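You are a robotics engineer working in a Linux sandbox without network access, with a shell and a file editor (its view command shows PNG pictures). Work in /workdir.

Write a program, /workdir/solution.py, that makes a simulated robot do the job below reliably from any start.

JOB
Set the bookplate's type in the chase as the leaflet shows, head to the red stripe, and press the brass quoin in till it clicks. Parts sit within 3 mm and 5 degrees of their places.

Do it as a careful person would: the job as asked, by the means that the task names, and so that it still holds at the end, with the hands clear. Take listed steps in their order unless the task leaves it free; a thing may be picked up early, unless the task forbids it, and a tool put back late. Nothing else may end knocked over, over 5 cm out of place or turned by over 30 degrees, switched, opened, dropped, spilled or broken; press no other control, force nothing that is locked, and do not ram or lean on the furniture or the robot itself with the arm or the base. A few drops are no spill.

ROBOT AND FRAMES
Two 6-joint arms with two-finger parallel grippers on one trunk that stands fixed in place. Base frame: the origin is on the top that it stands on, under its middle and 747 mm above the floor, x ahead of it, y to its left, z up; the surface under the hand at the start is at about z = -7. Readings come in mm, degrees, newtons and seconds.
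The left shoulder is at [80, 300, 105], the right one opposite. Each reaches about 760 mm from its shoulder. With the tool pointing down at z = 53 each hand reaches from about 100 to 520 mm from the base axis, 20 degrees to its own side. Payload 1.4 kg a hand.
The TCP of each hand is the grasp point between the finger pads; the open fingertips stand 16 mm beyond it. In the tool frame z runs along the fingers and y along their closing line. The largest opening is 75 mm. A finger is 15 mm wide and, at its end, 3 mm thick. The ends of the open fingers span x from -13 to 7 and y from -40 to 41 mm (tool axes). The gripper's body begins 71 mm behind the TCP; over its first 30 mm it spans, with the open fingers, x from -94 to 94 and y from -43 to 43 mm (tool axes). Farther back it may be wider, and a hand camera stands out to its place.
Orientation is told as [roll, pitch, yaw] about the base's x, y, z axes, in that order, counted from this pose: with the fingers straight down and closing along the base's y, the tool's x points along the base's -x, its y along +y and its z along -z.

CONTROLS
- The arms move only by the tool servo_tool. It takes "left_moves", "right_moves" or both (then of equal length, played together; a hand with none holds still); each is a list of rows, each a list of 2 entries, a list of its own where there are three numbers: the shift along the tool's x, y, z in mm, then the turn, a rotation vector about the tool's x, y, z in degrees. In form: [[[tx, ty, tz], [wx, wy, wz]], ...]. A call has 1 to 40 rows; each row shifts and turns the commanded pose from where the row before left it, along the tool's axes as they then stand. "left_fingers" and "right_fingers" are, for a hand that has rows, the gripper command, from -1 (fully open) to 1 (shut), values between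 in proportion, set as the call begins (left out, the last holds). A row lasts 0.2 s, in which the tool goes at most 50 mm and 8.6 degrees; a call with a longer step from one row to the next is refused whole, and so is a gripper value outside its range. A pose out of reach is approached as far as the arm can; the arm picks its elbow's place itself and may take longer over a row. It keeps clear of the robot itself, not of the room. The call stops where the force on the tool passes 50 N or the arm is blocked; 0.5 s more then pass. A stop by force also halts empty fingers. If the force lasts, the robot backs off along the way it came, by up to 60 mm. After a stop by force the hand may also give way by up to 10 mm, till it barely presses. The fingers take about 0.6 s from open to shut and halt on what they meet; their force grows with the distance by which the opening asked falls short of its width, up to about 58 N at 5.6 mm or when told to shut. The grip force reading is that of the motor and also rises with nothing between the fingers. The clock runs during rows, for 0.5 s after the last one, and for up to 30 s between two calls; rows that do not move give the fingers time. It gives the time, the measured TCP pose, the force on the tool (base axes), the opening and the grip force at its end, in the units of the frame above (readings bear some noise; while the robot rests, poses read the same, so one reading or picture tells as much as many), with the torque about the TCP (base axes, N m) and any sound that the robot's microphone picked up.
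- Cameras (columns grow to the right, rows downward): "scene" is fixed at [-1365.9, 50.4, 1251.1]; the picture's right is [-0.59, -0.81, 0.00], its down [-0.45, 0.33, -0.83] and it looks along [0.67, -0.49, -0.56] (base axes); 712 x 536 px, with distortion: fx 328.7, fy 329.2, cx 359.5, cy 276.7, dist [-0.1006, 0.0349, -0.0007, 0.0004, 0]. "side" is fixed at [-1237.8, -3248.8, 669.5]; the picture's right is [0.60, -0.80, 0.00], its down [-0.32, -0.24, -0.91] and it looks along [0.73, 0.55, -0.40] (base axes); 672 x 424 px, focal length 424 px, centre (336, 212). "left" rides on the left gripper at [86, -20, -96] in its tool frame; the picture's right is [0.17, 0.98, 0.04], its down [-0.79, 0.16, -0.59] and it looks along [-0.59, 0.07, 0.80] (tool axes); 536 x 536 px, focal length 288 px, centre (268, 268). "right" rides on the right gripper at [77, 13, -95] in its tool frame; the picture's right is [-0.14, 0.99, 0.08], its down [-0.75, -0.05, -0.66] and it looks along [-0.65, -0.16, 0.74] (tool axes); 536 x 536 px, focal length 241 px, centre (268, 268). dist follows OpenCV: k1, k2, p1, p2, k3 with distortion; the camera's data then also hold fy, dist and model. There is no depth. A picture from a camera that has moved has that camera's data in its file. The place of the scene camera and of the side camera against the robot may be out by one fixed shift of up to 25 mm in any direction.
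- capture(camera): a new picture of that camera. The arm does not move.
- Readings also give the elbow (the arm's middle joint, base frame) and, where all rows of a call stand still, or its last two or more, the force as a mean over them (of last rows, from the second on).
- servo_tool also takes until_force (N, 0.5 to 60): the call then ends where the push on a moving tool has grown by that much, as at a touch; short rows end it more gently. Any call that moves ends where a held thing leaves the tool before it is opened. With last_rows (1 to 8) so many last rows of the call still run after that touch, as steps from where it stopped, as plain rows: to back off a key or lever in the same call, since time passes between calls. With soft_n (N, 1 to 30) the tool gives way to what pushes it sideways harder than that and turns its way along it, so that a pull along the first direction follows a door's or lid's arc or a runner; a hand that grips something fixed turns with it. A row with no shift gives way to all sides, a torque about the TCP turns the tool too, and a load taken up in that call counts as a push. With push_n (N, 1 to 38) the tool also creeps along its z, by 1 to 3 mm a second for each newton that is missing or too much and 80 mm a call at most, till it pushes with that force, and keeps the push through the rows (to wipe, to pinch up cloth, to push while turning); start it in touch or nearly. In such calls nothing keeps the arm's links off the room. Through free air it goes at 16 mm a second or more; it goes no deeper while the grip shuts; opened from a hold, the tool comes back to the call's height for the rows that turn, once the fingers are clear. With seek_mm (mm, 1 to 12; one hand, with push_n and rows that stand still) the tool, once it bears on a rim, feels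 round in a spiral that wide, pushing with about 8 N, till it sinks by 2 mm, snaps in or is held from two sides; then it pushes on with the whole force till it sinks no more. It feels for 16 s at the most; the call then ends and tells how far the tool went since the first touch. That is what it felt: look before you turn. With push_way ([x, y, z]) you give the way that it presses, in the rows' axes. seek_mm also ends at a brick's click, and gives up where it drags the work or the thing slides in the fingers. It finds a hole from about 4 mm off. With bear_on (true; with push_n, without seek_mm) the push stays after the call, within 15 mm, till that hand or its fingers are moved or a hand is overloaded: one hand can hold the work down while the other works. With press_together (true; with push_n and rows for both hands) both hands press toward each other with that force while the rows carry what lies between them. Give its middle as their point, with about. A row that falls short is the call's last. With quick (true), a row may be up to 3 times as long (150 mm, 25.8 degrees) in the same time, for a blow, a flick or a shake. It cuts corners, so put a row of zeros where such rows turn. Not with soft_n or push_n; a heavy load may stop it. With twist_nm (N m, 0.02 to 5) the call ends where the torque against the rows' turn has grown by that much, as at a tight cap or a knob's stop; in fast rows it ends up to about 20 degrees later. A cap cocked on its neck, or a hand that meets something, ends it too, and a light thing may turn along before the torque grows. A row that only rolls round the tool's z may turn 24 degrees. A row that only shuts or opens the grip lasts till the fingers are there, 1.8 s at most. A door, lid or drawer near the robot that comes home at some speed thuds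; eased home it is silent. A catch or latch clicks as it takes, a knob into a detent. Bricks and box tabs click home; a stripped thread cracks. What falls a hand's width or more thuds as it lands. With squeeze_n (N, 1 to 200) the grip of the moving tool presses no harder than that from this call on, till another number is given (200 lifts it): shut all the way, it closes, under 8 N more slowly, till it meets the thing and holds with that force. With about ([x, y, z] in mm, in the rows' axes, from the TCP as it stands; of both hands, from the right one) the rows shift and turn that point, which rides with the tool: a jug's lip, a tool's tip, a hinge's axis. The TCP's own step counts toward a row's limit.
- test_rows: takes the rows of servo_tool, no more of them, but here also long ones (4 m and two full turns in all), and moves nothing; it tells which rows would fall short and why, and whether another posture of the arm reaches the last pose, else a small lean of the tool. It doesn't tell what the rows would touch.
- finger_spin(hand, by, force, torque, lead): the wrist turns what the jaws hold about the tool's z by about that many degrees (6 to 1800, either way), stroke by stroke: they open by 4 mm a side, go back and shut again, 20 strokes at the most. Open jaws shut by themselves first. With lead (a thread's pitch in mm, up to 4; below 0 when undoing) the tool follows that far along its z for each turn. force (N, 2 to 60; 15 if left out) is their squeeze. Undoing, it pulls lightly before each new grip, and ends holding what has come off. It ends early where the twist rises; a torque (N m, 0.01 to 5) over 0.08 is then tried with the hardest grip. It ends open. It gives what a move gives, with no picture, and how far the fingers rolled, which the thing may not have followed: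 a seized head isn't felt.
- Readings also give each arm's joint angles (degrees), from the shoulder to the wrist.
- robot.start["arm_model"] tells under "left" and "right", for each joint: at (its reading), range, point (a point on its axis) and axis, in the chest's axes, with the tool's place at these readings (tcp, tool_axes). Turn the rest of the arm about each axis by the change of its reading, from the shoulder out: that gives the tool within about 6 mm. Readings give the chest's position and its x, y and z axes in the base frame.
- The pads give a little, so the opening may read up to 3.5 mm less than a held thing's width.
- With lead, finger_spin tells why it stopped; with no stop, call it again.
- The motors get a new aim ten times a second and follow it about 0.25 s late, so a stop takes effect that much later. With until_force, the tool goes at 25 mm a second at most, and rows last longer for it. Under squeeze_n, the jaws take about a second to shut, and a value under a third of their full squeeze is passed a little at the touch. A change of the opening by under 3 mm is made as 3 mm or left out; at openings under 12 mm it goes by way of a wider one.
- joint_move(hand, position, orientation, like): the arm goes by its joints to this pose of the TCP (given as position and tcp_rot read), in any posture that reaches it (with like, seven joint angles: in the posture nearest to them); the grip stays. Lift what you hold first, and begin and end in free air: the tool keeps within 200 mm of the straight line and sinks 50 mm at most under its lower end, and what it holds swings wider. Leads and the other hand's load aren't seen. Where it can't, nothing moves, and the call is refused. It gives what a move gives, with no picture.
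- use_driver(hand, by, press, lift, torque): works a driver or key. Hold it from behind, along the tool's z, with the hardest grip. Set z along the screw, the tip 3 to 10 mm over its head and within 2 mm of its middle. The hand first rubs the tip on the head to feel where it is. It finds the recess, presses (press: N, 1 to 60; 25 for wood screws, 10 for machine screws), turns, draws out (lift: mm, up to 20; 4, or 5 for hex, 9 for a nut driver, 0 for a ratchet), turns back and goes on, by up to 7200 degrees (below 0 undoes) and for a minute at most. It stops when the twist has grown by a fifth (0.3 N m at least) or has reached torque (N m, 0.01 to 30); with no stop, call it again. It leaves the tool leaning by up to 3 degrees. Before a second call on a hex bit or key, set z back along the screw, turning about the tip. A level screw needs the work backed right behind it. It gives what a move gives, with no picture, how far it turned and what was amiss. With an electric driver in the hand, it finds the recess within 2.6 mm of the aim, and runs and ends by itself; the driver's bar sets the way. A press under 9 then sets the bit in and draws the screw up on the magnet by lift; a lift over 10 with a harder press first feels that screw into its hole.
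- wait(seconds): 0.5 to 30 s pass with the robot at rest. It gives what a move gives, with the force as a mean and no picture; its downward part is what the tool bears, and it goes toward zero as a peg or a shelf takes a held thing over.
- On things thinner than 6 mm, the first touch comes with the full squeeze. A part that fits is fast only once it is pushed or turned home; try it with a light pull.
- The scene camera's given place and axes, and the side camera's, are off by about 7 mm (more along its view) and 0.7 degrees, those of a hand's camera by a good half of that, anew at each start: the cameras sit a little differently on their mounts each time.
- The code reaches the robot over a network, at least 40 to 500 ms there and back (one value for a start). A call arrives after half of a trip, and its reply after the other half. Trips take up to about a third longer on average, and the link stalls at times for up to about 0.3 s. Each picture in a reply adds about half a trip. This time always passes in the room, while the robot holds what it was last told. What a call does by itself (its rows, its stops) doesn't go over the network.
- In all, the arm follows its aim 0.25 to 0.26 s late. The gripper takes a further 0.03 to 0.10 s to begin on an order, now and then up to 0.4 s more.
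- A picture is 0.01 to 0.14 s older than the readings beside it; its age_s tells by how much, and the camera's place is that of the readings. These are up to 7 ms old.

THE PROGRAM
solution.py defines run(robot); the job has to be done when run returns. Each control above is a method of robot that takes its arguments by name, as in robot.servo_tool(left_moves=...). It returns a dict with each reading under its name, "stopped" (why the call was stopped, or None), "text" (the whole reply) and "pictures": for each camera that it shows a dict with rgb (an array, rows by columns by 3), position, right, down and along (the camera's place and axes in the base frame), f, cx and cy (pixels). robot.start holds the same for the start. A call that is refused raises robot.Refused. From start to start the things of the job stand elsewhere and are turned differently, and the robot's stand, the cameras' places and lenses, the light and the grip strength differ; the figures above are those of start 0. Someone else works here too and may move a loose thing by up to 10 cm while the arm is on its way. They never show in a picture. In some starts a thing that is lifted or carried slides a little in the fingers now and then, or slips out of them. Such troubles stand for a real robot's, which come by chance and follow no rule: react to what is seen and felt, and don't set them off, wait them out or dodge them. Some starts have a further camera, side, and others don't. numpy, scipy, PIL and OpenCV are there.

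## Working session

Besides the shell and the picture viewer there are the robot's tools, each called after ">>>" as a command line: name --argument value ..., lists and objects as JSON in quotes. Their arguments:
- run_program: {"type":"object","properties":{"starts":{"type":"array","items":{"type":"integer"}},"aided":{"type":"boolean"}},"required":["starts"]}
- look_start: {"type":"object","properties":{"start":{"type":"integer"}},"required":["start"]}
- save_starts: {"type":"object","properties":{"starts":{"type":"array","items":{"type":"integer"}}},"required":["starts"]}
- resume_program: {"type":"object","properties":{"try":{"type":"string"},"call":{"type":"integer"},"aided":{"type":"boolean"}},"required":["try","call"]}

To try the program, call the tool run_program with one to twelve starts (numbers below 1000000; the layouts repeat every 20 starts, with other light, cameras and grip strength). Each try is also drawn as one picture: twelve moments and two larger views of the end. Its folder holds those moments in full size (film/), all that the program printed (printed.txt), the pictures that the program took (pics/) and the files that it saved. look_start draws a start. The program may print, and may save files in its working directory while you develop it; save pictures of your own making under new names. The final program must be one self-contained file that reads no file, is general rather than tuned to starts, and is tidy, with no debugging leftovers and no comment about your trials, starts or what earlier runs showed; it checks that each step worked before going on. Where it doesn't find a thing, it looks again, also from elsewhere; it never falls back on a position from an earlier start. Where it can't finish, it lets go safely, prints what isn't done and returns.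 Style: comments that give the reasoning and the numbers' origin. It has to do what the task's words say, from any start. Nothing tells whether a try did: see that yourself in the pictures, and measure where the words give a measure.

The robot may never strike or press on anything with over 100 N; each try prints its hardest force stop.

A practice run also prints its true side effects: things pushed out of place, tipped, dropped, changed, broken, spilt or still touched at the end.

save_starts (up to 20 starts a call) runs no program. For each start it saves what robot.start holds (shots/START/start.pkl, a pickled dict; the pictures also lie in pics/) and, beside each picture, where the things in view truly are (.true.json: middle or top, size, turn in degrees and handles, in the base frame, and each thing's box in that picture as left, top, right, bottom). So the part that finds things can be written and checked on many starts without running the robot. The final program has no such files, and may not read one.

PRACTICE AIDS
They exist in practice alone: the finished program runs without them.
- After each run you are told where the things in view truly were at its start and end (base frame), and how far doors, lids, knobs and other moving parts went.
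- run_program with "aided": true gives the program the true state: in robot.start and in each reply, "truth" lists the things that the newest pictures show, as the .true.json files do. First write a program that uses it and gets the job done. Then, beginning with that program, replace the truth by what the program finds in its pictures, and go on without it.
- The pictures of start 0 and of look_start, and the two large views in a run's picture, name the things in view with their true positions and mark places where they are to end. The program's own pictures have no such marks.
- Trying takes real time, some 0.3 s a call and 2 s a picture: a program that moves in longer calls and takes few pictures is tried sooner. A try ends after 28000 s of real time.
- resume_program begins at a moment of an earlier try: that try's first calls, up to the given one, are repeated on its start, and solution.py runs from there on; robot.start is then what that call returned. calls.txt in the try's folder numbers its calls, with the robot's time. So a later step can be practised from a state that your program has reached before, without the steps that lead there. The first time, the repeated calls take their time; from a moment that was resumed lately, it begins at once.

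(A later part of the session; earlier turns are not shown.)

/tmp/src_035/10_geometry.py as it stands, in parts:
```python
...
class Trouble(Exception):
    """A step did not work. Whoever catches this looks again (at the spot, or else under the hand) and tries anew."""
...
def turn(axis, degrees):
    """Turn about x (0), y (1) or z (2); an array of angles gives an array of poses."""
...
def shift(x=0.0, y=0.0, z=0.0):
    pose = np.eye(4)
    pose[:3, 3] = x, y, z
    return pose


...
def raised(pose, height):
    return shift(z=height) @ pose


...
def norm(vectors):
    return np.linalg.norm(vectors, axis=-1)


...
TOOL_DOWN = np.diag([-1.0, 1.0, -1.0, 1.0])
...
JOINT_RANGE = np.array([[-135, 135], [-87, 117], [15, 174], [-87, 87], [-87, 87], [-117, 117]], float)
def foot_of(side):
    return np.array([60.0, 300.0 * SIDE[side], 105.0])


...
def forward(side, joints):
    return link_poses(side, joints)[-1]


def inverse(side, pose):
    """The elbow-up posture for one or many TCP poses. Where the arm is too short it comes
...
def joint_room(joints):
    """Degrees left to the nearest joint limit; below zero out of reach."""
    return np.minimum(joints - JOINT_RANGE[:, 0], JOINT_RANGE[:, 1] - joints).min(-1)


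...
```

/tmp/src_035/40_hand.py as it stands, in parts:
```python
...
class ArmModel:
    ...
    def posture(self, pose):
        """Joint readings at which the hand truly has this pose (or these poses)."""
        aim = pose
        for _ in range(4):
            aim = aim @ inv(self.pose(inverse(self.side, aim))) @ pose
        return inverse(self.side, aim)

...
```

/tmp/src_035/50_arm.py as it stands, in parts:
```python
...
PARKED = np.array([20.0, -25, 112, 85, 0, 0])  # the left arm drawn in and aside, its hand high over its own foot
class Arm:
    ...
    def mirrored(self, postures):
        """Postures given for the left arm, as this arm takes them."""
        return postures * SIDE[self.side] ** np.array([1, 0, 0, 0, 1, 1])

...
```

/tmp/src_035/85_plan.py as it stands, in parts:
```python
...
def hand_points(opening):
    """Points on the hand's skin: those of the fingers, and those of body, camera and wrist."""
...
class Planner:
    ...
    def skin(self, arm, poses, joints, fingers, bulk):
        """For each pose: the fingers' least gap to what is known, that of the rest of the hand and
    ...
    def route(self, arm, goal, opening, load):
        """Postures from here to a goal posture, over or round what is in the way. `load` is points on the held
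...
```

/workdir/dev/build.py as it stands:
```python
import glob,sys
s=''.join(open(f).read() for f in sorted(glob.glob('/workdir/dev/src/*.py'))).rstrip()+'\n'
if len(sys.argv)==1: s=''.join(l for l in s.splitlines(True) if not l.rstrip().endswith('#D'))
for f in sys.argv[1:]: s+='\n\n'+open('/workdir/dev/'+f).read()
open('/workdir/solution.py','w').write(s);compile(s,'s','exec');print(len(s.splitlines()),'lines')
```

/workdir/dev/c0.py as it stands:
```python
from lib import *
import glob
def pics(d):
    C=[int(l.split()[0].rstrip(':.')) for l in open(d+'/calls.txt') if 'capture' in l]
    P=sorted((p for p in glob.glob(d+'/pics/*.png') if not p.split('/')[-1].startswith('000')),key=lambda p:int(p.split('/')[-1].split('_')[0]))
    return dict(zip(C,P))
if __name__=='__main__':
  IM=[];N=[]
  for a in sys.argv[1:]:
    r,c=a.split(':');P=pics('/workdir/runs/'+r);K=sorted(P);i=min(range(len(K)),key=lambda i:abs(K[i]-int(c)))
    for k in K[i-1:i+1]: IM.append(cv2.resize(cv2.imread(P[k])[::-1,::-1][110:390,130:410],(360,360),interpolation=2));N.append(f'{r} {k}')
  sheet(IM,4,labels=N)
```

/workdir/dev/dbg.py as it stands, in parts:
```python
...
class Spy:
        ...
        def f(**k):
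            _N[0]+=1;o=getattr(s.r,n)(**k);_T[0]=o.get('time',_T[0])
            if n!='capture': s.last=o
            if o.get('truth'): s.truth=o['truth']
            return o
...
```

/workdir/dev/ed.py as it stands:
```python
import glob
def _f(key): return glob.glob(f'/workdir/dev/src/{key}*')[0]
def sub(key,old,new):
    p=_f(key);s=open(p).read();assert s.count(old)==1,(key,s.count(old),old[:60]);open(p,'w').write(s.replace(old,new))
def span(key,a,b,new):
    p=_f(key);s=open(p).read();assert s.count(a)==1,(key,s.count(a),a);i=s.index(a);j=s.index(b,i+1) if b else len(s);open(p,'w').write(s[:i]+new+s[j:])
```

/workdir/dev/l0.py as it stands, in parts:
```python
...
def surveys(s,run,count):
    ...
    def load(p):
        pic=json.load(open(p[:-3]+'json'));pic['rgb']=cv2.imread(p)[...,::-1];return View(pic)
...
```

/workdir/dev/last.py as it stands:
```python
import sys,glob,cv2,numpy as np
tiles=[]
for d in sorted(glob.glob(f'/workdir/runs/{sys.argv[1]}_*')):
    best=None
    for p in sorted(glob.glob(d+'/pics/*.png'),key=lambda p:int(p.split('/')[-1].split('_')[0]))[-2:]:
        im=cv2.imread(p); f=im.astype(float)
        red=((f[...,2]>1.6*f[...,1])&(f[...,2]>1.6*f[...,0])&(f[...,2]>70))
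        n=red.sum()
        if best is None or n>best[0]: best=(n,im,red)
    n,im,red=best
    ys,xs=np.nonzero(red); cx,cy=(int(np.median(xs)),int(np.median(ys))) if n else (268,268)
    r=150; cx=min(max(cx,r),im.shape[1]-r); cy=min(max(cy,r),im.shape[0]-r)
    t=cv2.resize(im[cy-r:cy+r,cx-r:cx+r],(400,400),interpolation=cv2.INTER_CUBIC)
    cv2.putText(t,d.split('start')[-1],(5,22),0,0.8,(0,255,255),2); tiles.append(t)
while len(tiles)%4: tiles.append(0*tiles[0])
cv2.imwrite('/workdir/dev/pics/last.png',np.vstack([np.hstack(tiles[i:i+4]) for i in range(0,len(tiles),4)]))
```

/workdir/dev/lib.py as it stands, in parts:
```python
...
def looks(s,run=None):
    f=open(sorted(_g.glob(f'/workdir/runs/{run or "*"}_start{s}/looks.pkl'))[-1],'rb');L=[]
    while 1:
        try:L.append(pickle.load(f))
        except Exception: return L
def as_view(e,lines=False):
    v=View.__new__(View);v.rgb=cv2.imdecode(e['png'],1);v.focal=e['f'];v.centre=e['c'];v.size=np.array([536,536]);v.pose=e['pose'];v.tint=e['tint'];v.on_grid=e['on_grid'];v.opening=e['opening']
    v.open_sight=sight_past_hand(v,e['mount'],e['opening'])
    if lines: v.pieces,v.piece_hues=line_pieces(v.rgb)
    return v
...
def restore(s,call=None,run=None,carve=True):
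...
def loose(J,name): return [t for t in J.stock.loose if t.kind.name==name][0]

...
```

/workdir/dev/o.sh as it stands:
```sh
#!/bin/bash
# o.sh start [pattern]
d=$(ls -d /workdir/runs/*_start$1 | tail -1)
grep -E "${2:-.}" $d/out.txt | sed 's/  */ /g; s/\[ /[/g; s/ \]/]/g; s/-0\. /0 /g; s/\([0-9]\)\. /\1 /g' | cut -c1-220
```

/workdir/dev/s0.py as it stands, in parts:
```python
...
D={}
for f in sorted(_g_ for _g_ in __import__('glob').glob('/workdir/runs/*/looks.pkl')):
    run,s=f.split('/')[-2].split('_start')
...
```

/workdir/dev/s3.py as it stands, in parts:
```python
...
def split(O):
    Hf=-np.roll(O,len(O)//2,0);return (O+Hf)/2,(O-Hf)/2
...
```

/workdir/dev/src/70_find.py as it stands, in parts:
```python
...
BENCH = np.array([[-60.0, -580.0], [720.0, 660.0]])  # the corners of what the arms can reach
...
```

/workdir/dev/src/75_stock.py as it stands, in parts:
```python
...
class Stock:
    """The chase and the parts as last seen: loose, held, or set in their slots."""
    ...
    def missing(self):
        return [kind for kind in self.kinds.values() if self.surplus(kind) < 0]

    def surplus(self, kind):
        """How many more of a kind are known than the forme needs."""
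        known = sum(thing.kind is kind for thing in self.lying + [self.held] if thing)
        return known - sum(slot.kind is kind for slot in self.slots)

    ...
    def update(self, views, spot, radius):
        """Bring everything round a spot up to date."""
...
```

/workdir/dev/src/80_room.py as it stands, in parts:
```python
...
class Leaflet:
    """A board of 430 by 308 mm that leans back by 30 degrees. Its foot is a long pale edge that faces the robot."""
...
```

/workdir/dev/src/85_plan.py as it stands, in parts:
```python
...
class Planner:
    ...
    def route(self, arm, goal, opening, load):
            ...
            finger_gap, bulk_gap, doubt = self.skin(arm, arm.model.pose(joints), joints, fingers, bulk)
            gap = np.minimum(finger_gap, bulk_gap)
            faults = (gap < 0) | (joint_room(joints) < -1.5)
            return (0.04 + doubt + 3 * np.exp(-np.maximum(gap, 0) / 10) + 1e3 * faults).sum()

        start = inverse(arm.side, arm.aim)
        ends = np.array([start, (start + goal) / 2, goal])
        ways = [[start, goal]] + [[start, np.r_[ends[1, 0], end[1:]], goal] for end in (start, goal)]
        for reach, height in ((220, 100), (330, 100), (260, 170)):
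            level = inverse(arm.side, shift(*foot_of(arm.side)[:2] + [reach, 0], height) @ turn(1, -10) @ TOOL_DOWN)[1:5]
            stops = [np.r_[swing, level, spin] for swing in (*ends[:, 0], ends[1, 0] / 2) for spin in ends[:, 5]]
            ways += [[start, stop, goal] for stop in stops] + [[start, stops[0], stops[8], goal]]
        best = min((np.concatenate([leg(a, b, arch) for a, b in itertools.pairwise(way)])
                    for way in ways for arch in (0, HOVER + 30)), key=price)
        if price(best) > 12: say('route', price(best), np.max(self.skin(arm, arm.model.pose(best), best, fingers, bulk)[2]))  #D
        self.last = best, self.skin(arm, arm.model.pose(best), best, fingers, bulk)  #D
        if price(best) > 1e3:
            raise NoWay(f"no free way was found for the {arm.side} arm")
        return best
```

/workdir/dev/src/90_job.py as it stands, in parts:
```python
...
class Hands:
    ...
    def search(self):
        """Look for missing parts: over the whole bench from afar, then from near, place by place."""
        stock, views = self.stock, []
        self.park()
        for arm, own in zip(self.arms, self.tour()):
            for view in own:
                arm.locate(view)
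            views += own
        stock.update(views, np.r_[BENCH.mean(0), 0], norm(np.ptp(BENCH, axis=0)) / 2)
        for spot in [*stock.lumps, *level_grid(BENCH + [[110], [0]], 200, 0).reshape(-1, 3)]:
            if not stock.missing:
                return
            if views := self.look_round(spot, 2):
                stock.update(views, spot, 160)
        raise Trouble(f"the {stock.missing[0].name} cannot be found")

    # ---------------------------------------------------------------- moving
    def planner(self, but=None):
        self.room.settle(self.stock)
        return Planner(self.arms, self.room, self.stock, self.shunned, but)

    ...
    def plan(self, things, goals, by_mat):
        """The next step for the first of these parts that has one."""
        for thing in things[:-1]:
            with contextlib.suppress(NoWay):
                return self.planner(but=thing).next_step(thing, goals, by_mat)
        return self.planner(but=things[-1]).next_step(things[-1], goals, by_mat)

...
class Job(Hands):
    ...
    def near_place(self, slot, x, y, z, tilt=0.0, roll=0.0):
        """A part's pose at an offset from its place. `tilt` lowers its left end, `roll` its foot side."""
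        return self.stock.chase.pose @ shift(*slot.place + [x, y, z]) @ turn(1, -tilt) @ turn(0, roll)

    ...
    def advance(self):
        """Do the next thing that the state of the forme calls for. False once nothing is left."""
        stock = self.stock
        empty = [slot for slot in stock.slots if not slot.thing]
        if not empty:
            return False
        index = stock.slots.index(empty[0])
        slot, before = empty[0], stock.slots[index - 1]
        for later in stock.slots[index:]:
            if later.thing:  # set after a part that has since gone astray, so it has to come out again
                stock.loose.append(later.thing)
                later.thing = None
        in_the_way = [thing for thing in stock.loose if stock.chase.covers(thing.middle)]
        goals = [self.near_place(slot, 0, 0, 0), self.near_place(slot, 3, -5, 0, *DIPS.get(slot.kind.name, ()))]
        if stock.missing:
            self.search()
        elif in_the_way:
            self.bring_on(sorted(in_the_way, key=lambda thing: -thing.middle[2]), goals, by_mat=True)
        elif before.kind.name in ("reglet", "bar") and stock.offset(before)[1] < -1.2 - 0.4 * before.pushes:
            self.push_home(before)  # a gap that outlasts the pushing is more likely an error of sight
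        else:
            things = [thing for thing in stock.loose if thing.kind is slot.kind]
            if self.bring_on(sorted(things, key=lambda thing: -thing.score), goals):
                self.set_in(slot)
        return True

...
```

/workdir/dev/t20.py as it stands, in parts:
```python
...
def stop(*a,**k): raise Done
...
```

```bash
cd /workdir/dev && python3 - <<'E'
from ed import *
sub('90','''        stock.update(views, np.r_[BENCH.mean(0), 0], norm(np.ptp(BENCH, axis=0)) / 2)
''','''        stock.loose = [thing for thing in stock.loose if stock.surplus(thing.kind) <= 0]  # one may have been misread
        stock.update(views, np.r_[BENCH.mean(0), 0], norm(np.ptp(BENCH, axis=0)) / 2)
''')
sub('90','''        raise Trouble(f"the {stock.missing[0].name} cannot be found")
''','''        if stock.missing:
            stock.spares = stock.spares or []  # from now on, any lump may be a block that lies on another face
            raise Trouble(f"the {stock.missing[0].name} cannot be found")
''')
E
cat > r0.py <<'E'
from lib import *
J=restore(5015,57);K=J.stock;t=loose(J,'X');print(t.pose[:3,3],K.chase.pose[:3,3],J.room.leaflet.frame[:3,3]);slot=K.slots[1]
goals=[J.near_place(slot,0,0,0),J.near_place(slot,3,-5,0)]
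st=J.plan([t],goals,False);a=st.arm;print(a.side,st.price,a.model.posture(t.pose@st.hold),a.model.posture(raised(t.pose@st.hold,50)))
P=J.planner()
for pose in (t.pose@st.hold,raised(t.pose@st.hold,50),st.stop@st.hold,raised(st.stop@st.hold,50)): print(P.skin(a,pose[None],a.model.posture(pose)[None],*hand_points(st.opening)))
a.aim=forward(a.side,a.mirrored(PARKED))
try: P.route(a,a.model.posture(raised(t.pose@st.hold,50)),st.opening,np.zeros((0,3)))
except NoWay as e: print(e)
b,(f,g,d)=P.last;print(np.c_[b,f,g,d,joint_room(b)].round(0))
E
python3 r0.py; bash o.sh 5015 route
```

```text
[ 20.1  169.35  -0.  ] [314.29 -63.44  -0.  ] [434.27  48.26  -0.  ]
left 1.7151690457042457 [-127.62  -12.19  140.4    56.28    2.81  -36.56] [-127.62  -16.17  131.29   69.37    2.81  -36.56]
(array([6.77]), array([38.75]), array([1.23]))
(array([56.77]), array([44.5]), array([1.22]))
(array([6.77]), array([24.]), array([0.48]))
(array([56.77]), array([74.]), array([0.45]))
no free way was found for the left arm
[[  16.  -25.  112.   85.   -0.   -0.  153.   53.    2.    2.]
 [  12.  -25.  112.   85.   -0.    0.  153.   53.    2.    2.]
 [   8.  -25.  112.   85.   -0.    0.  153.   53.    1.    2.]
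 [   4.  -25.  112.   85.    0.    0.  153.   53.    1.    2.]
 [   1.  -25.  112.   85.   -0.   -0.  153.   53.    1.    2.]
 [  -3.  -25.  112.   85.   -0.   -0.  144.   53.    0.    2.]
 [  -7.  -25.  112.   85.    0.    0.  136.   53.    0.    2.]
 [ -11.  -25.  112.   85.    0.    0.  136.   53.    0.    2.]
 [ -15.  -25.  112.   85.   -0.   -0.  136.   53.    0.    2.]
 [ -19.  -25.  112.   85.    0.    0.  136.   53.    0.    2.]
 [ -23.  -25.  112.   85.   -0.    0.  138.   53.    0.    2.]
 [ -27.  -25.  112.   85.   -0.   -0.  131.   53.    0.    2.]
 [ -31.  -25.  112.   85.    0.   -0.  131.   53.    0.    2.]
 [ -34.  -25.  112.   85.   -0.    0.  131.   53.    0.    2.]
 [ -38.  -25.  112.   85.   -0.    0.  138.   53.    0.    2.]
 [ -42.  -25.  112.   85.    0.    0.  153.   53.    0.    2.]
 [ -46.  -25.  112.   85.   -0.    0.  153.   53.    0.    2.]
 [ -50.  -25.  112.   85.   -0.   -0.  153.   53.    0.    2.]
 [ -54.  -25.  112.   85.    0.    0.  153.   53.    0.    2.]
 [ -58.  -25.  113.   84.    0.   -2.  148.   51.    0.    3.]
 [ -62.  -24.  114.   83.    0.   -4.  143.   49.    0.    4.]
 [ -65.  -24.  115.   83.    0.   -6.  138.   47.    0.    4.]
 [ -69.  -23.  116.   82.    1.   -8.  133.   46.    0.    5.]
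 [ -73.  -23.  117.   81.    1.  -10.  128.   45.    0.    6.]
 [ -77.  -22.  118.   80.    1.  -12.  123.   45.    0.    7.]
 [ -81.  -22.  119.   79.    1.  -13.  118.   45.    0.    8.]
 [ -85.  -21.  120.   78.    1.  -15.  113.   28.    1.    9.]
 [ -89.  -21.  121.   78.    1.  -17.  108.   10.    3.    9.]
 [ -93.  -20.  122.   77.    1.  -19.  102.   -5.    3.   10.]
 [ -97.  -20.  123.   76.    2.  -21.   97.   -8.    4.   11.]
 [-100.  -19.  124.   75.    2.  -23.   80.    3.    4.   12.]
 [-104.  -19.  125.   74.    2.  -25.   68.   -6.    4.   13.]
 [-108.  -19.  126.   74.    2.  -27.   57.  -12.    4.   13.]
 [-112.  -18.  126.   73.    2.  -29.   55.   -0.    4.   14.]
 [-116.  -18.  126.   74.    2.  -31.   55.   18.    3.   13.]
 [-120.  -17.  127.   74.    3.  -33.   53.   37.    1.   13.]
 [-124.  -17.  129.   72.    3.  -35.   43.   48.    1.   11.]
 [-128.  -16.  131.   69.    3.  -37.   57.   45.    1.    7.]]
 58 152 route 5062.28 3.98
 58 152 Trouble NoWay('no free way was found for the left arm') ['advance', 'bring_on', 'go', 'travel', 'route']
 65 174 route 48.19 3.43
 75 194 route 2047.97 3.94
 75 194 Trouble NoWay('no free way was found for the left arm') ['advance', 'bring_on', 'put_down', 'go', 'travel', 'route']
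 76 196 route 4049.0 3.94
 76 196 Trouble NoWay('no free way was found for the left arm') ['recover', 'back_off', 'put_aside', 'put_down', 'go', 'travel', 'route']
 77 198 route 5052.92 4.11
 77 198 Trouble NoWay('no free way was found for the left arm') ['recover', 'back_off', 'put_aside', 'put_down', 'go', 'travel', 'route']
 78 199 route 5063.08 6.12
 78 199 Trouble NoWay('no free way was found for the left arm') ['recover', 'back_off', 'put_aside', 'put_down', 'go', 'travel', 'route']
 87 218 route 6059.29 4.11
 87 218 route 12.88 2.37
 89 221 route 20.87 4.36
 93 242 route 4060.15 4.17
 93 242 Trouble NoWay('no free way was found for the left arm') ['advance', 'bring_on', 'go', 'travel', 'route']
 94 244 route 49.5 3.54
 96 252 route 12.01 1.24
106 272 route 4055.37 4.17
106 272 Trouble NoWay('no free way was found for the left arm') ['advance', 'bring_on', 'put_down', 'go', 'travel', 'route']
121 305 route 21.7 4.37
212 488 route 12.12 4.03
292 642 route 12.07 3.0
350 774 route 12.72 3.04
395 872 route 12.68 3.24
```

```bash
cd /workdir/dev && cat >> r0.py <<'E'
print('----');goal=b[-1]
for spin in(-37,0,-70,-90,-110,70):
  for level in (goal[1:5],*[inverse(a.side, shift(*foot_of(a.side)[:2] + [r, 0], h) @ turn(1, t) @ TOOL_DOWN)[1:5] for r,h,t in((150,60,10),(130,70,25),(110,70,30))]):
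    j=np.array([np.r_[s,level,spin] for s in range(-60,-129,-4)]);f,g,d=P.skin(a,a.model.pose(j),j,*hand_points(50));print(spin,level.round(),f.min().round(),g.min().round(),d.max().round(1),joint_room(j).min().round())
print(JOINT_RANGE,a.model.values[:6])
E
python3 r0.py | sed -n '/----/,$p'
```

```text
----
-37 [-16. 131.  69.   3.] 32.0 -16.0 4.0 7.0
-37 [ -5. 127.  68.  -0.] 14.0 -19.0 4.3 7.0
-37 [  4. 123.  78.  -0.] 19.0 -28.0 4.8 7.0
-37 [  5. 125.  80.  -0.] 17.0 -27.0 4.9 7.0
0 [-16. 131.  69.   3.] 29.0 -16.0 4.0 7.0
0 [ -5. 127.  68.  -0.] 17.0 -19.0 4.3 7.0
0 [  4. 123.  78.  -0.] 28.0 -28.0 4.9 7.0
0 [  5. 125.  80.  -0.] 32.0 -27.0 4.9 7.0
-70 [-16. 131.  69.   3.] 29.0 -16.0 4.0 7.0
-70 [ -5. 127.  68.  -0.] 9.0 -19.0 4.3 7.0
-70 [  4. 123.  78.  -0.] 7.0 -28.0 4.8 7.0
-70 [  5. 125.  80.  -0.] 4.0 -27.0 4.9 7.0
-90 [-16. 131.  69.   3.] 27.0 -16.0 4.0 7.0
-90 [ -5. 127.  68.  -0.] 13.0 -19.0 4.3 7.0
-90 [  4. 123.  78.  -0.] 1.0 -28.0 4.9 7.0
-90 [  5. 125.  80.  -0.] -4.0 -27.0 5.0 7.0
-110 [-16. 131.  69.   3.] 25.0 -23.0 4.3 7.0
-110 [ -5. 127.  68.  -0.] 13.0 -21.0 5.1 7.0
-110 [  4. 123.  78.  -0.] -6.0 -28.0 5.5 7.0
-110 [  5. 125.  80.  -0.] -12.0 -27.0 5.5 7.0
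70 [-16. 131.  69.   3.] 28.0 -16.0 4.7 7.0
70 [ -5. 127.  68.  -0.] 17.0 -19.0 4.3 7.0
70 [  4. 123.  78.  -0.] 28.0 -28.0 4.9 7.0
70 [  5. 125.  80.  -0.] 3.0 -27.0 4.9 7.0
[[-135.  135.]
 [ -87.  117.]
 [  15.  174.]
 [ -87.   87.]
 [ -87.   87.]
 [-117.  117.]] [ 9.03 -0.76 -1.79 -0.03 -0.57  0.43]
```

```bash
cd /workdir/dev && sed -i '/^print(.----.)/,$d' r0.py && cat >> r0.py <<'E'
print('----');R=[]
for q in itertools.product(range(-70,0,10),range(90,175,10),range(35,86,10),(0,),(0,-40)):
    j=np.array([np.r_[s,q] for s in range(-60,-129,-6)]);f,g,d=P.skin(a,a.model.pose(j),j,*hand_points(50));R.append((round(min(f.min()-20,g.min())),q,round(f.min()),round(g.min()),round(float(d.max()),1),round(joint_room(j).min())))
for r in sorted([r for r in R if r[-1]>=0])[::-1][:14]: print(r)
E
python3 r0.py | sed -n '/----/,$p'; grep -n "def joint_room" -B8 -A10 src/10*.py
```

```text
----
(232, (-70, 90, 35, 0, -40), 352, 232, 6.5, 9)
(230, (-70, 90, 35, 0, 0), 363, 230, 6.4, 9)
(220, (-70, 90, 45, 0, -40), 314, 220, 6.3, 9)
(211, (-70, 90, 55, 0, -40), 276, 211, 6.2, 9)
(200, (-70, 90, 45, 0, 0), 327, 200, 6.2, 9)
(188, (-70, 90, 65, 0, -40), 239, 188, 6.3, 9)
(178, (-70, 100, 35, 0, -40), 306, 178, 5.8, 9)
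(177, (-70, 100, 35, 0, 0), 319, 177, 5.8, 9)
(173, (-70, 90, 55, 0, 0), 289, 173, 6.2, 9)
(169, (-70, 100, 45, 0, -40), 268, 169, 5.8, 9)
(166, (-70, 100, 55, 0, -40), 230, 166, 5.7, 9)
(164, (-70, 100, 45, 0, 0), 281, 164, 5.8, 9)
(160, (-60, 90, 75, 0, -40), 203, 160, 5.4, 9)
(160, (-70, 90, 75, 0, -40), 203, 160, 6.4, 9)
160-    up = wrist[..., 2] + WRIST_LINK * np.cos(lean)
161-    fore = norm(FOREARM)
162-    span = np.clip(np.hypot(out, up), 20, UPPER_ARM + fore - 0.01)
163-    shoulder = np.arctan2(out, up) - np.arccos((UPPER_ARM**2 + span**2 - fore**2) / (2 * UPPER_ARM * span))
164-    elbow = np.arccos((span**2 - UPPER_ARM**2 - fore**2) / (2 * UPPER_ARM * fore)) + np.arctan2(FOREARM[2], FOREARM[0])
165-    return np.degrees(np.stack([swing, shoulder, elbow, lean - shoulder - elbow + np.pi, tilt, spin], -1))
166-
167-
168:def joint_room(joints):
169-    """Degrees left to the nearest joint limit; below zero out of reach."""
170-    return np.minimum(joints - JOINT_RANGE[:, 0], JOINT_RANGE[:, 1] - joints).min(-1)
171-
172-
173-def gravity_torque(side, joints):
174-    """Weight's torque (N m) on joints 2 to 5. The masses are rough: the calibration
175-    fits a factor to each torque."""
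176-    frames = link_poses(side, joints)
177-    at = [frame[..., :3, 3] for frame in frames[:4]]
178-    hand = at[3] - 70 * frames[3][..., :3, 2]
```

```bash
cd /workdir/dev && sed -i 's/^for r in sorted(\[r for r in R if r\[-1\]>=0\]).*/for r in sorted([r for r in R if r[-1]>=0 and r[0]>25],key=lambda r:r[4])[:14]: print(r,forward("left",np.r_[0,r[1]])[:3,2:].T.round(1).tolist())/' r0.py && python3 r0.py | sed -n '/----/,$p'
```

```text
----
(43, (-40, 100, 65, 0, -40), 255, 43, 0.0, 9) [[0.8, 0.0, -0.6], [270.0, 328.3, 316.3]]
(72, (-40, 100, 75, 0, -40), 231, 72, 0.0, 9) [[0.7, 0.0, -0.7], [238.6, 328.3, 287.9]]
(44, (-40, 110, 65, 0, -40), 194, 44, 0.0, 9) [[0.7, 0.0, -0.7], [266.1, 328.3, 253.7]]
(32, (-40, 130, 55, 0, -40), 94, 32, 0.0, 9) [[0.6, 0.0, -0.8], [265.5, 328.3, 151.1]]
(34, (-30, 90, 75, 0, -40), 255, 34, 0.0, 9) [[0.7, 0.0, -0.7], [276.3, 328.3, 314.3]]
(62, (-30, 90, 85, 0, 0), 240, 62, 0.0, 2) [[0.6, 0.0, -0.8], [232.0, 300.0, 286.0]]
(58, (-30, 90, 85, 0, -40), 236, 58, 0.0, 2) [[0.6, 0.0, -0.8], [240.4, 328.3, 291.9]]
(41, (-30, 100, 85, 0, -40), 189, 41, 0.0, 2) [[0.4, 0.0, -0.9], [228.7, 328.3, 241.8]]
(44, (-40, 90, 55, 0, 0), 367, 44, 0.1, 9) [[1.0, 0.0, -0.3], [280.1, 300.0, 406.0]]
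(34, (-40, 90, 55, 0, -40), 358, 34, 0.1, 9) [[1.0, 0.0, -0.3], [282.8, 328.3, 415.9]]
(51, (-40, 90, 65, 0, -40), 317, 51, 0.1, 9) [[0.9, 0.0, -0.4], [263.0, 328.3, 378.6]]
(94, (-40, 90, 75, 0, 0), 290, 94, 0.1, 9) [[0.8, 0.0, -0.6], [231.0, 300.0, 336.8]]
(75, (-40, 90, 75, 0, -40), 284, 75, 0.1, 9) [[0.8, 0.0, -0.6], [236.9, 328.3, 345.2]]
(96, (-40, 90, 85, 0, 0), 260, 96, 0.1, 2) [[0.7, 0.0, -0.7], [198.2, 300.0, 309.7]]
```

```bash
cd /workdir/dev && python3 - <<'E'
from ed import *
sub('85','''        for reach, height in ((220, 100), (330, 100), (260, 170)):
            level = inverse(arm.side, shift(*foot_of(arm.side)[:2] + [reach, 0], height) @ turn(1, -10) @ TOOL_DOWN)[1:5]
''','''        levels = [inverse(arm.side, shift(*foot_of(arm.side)[:2] + [reach, 0], height) @ turn(1, -10) @ TOOL_DOWN)[1:5]
                  for reach, height in ((220, 100), (330, 100), (260, 170))]
        for level in levels + [[-40, 125, 68, 0]]:  # the last is drawn in far enough to swing past the mast
''')
E
sed -i '/^print(.----.)/,$d' r0.py; python3 r0.py | awk 'NR>6 && NR%3==0'
cat > l1.py <<'E'
from l0 import *
import lib
def say(*a): print(*[np.round(x,2) if not isinstance(x,(str,list)) else x for x in a],end=' | ')
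lib.say=say
S,grid=surveys(5000,'036',5)
for V in S:
    t=time.process_time();f=Leaflet(V,grid);print(round(time.process_time()-t,1),end=' ');K=Stock(V,f);print([t.kind.name for t in K.loose if K.surplus(t.kind)>0],K.spares is None)
E
python3 l1.py
```

```text
 [   8.  -26.  113.   84.   -0.   -0.  151.   53.    1.    3.]
 [  -4.  -27.  114.   82.   -0.   -0.  133.   53.    0.    5.]
 [ -16.  -29.  115.   81.    0.    0.  126.   53.    0.    6.]
 [ -28.  -30.  116.   80.   -0.   -0.  125.   52.    0.    7.]
 [ -40.  -31.  117.   78.    0.    0.  144.   52.    0.    9.]
 [ -52.  -32.  118.   77.   -0.   -0.  142.   51.    0.   10.]
 [ -64.  -33.  119.   76.    0.    0.  141.   51.    0.   11.]
 [ -76.  -35.  120.   74.   -0.    0.  139.   50.    0.   13.]
 [ -88.  -36.  121.   73.   -0.    0.  137.   44.    0.   14.]
 [-100.  -37.  122.   71.   -0.    0.  110.   41.    0.   16.]
 [-112.  -38.  123.   70.   -0.   -0.  108.   36.    0.   17.]
 [-124.  -40.  125.   68.   -0.    0.  108.   31.    1.   11.]
 [-128.  -30.  126.   70.    1.  -15.   82.   28.    1.    7.]
 [-128.  -16.  131.   69.    3.  -37.   57.   45.    1.    7.]]
leaflet 0.82 0.9 [500.36  50.55] -76.72 | 2.3 stock 0.92 quoin:0.78[ 0.  1. -0.] missing [] lumps 2 | ['P'] False
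leaflet 0.8 0.9 [500.42  50.5 ] -76.7 | 2.5 stock 0.92 quoin:0.83[ 0.  1. -0.] missing ['B'] lumps 5 | ['P'] True
leaflet 0.79 0.9 [500.36  50.59] -76.65 | 2.9 stock 0.92 quoin:0.83[ 0.  1. -0.] missing [] lumps 7 | ['P'] False
leaflet 0.84 0.9 [500.33  50.61] -76.72 | 2.4 stock 0.92 quoin:0.79[0. 1. 0.] missing [] lumps 1 | ['P'] False
leaflet 0.8 0.9 [500.45  50.46] -76.71 | 2.7 stock 0.92 quoin:0.83[ 0.  1. -0.] missing ['B'] lumps 5 | ['P'] True
```

```bash
cd /workdir/dev && cat > l2.py <<'E'
from lib import *
import lib,glob
log=[]
lib.say=lambda *a:log.append(a)
D=[d for d in sorted(glob.glob('/workdir/runs/*/looks.pkl')) if d.split('/')[-2][:3] in('024','028','029','032','035','036')]
for f in D[int(sys.argv[1])::2]:
    run,s=f.split('/')[-2].split('_start');h=open(f,'rb');L=[pickle.load(h) for _ in range(18)];V=[as_view(e,True) for e in L if e['on_grid']];log.clear()
    old=[l for l in open(f[:-9]+'out.txt') if ' leaflet 0' in l][-1].replace('[',' ').replace(']',' ').split()
    try:
        lf=Leaflet(V,L[0]['grid']);K=Stock(V,lf)
        print(s,'%.2f %.0f'%(log[0][1],norm(log[0][3]-np.float64(old[5:7]))),''.join(t.kind.name for t in K.loose if K.surplus(t.kind)>0),'MISS' if K.missing else '',*[k.name for k in K.missing],end=' | ',flush=True)
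    except Exception as x: print(s,repr(x))
E
export OMP_NUM_THREADS=1; (python3 l2.py 0 > /tmp/a.txt & python3 l2.py 1 > /tmp/b.txt; wait); cat /tmp/a.txt /tmp/b.txt
```

```text
Still running in the background as job /tmp/bash_jobs.1000/384421a32b1d (pid 15085).
```

```bash
cat /tmp/a.txt /tmp/b.txt; cd /workdir; for s in 5005 5006 5007 5016 5022; do bash dev/o.sh $s "see |Trouble" | grep -B1 "not where" | grep -v Trouble; done; for d in runs/036*; do grep -h cling $d/out.txt | awk '$5>$6+0.03'; grep -h "lead S" $d/out.txt | awk '{printf "%s ",$5}'; echo -n "| "; done
```

```text
102 0.81 0 P  | 114 0.89 0 P  | 121 0.88 0   | 123 0.80 0 F  | 125 0.91 0 F  | 127 0.89 0 P  | 129 0.79 0 PF  | 131 0.87 0 P  | 133 0.81 0 FP  | 135 0.89 0 FP  | 137 0.89 0 P  | 139 0.85 0 FP  | 142 0.69 0 P  | 144 0.88 0 FP  | 146 0.85 0 P  | 148 0.88 0 FP  | 156 0.85 0 FP MISS E X | 161 0.88 0   | 217 0.85 0 P  | 3001 0.86 0   | 4002 0.78 0 P  | 4008 0.86 0 PF  | 4010 0.87 0 PF  | 4012 0.86 0 FP  | 4014 0.85 0 P  | 4019 0.84 0 FP  | 5000 0.80 0 P MISS B | 5003 0.89 0 F  | 5005 0.90 0 F  | 5007 0.90 0 P  | 5015 0.87 0 FP  | 5017 0.87 0 P  | 113 0.84 0 PF  | 120 0.86 0 P  | 122 0.75 0 P  | 124 0.88 0 FP MISS S | 126 0.91 0 P  | 128 0.86 0 PF  | 130 0.86 0 PF  | 132 0.87 0 FP  | 134 0.89 0 P  | 136 0.83 0 FP  | 138 0.89 0   | 141 0.86 0   | 143 0.87 0 F  | 145 0.92 0 F  | 147 0.88 0 P  | 155 0.89 0 FP  | 160 0.86 0 P  | 165 0.88 0 F  | 3000 0.84 0 P MISS I | 3008 0.87 0 PF  | 4003 0.86 0 F  | 4009 0.85 0 PF  | 4011 0.86 0 P  | 4013 0.85 0 FP  | 4018 0.86 0   | 4021 0.82 0   | 5001 0.80 0   | 5004 0.88 0 FP  | 5006 0.89 0 P  | 5011 0.89 0 P  | 5016 0.91 0 FP  | 5022 0.87 0 P  | 248 398 see I True [-15.1 -4.2 0 0 0 -179.1] 0.23
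259 426 see I True [4 0.1 0 0 0 -178.7] 0.66
266 439 see R True [-5.7 11.2 0 0 0 -32.2] 0.3
174 360 see S True [-9.3 5.4 0 0 0 79.6] 0.16
 36 93 see star True [-5.6 -11.8 0 0 0 175.8] 0.29
 61 123 see X True [-5.3 1.8 0 0 0 150.7] 0.22
1.6 | 2.71 5.09 | 2.76 | 2.42 | 1.98 | 1.17 4.77 7.03 9.05 | -2.82 4.7 | 2.85 | 326   727   cling I 0.54 0.47
1.37 4.58 | 2.45 4.93 | 3.01 | 1.73 2.51 | 
```

```bash
cd /workdir && python3 dev/build.py dbg.py && python3 dev/last.py 036
```

```text
2526 lines
```

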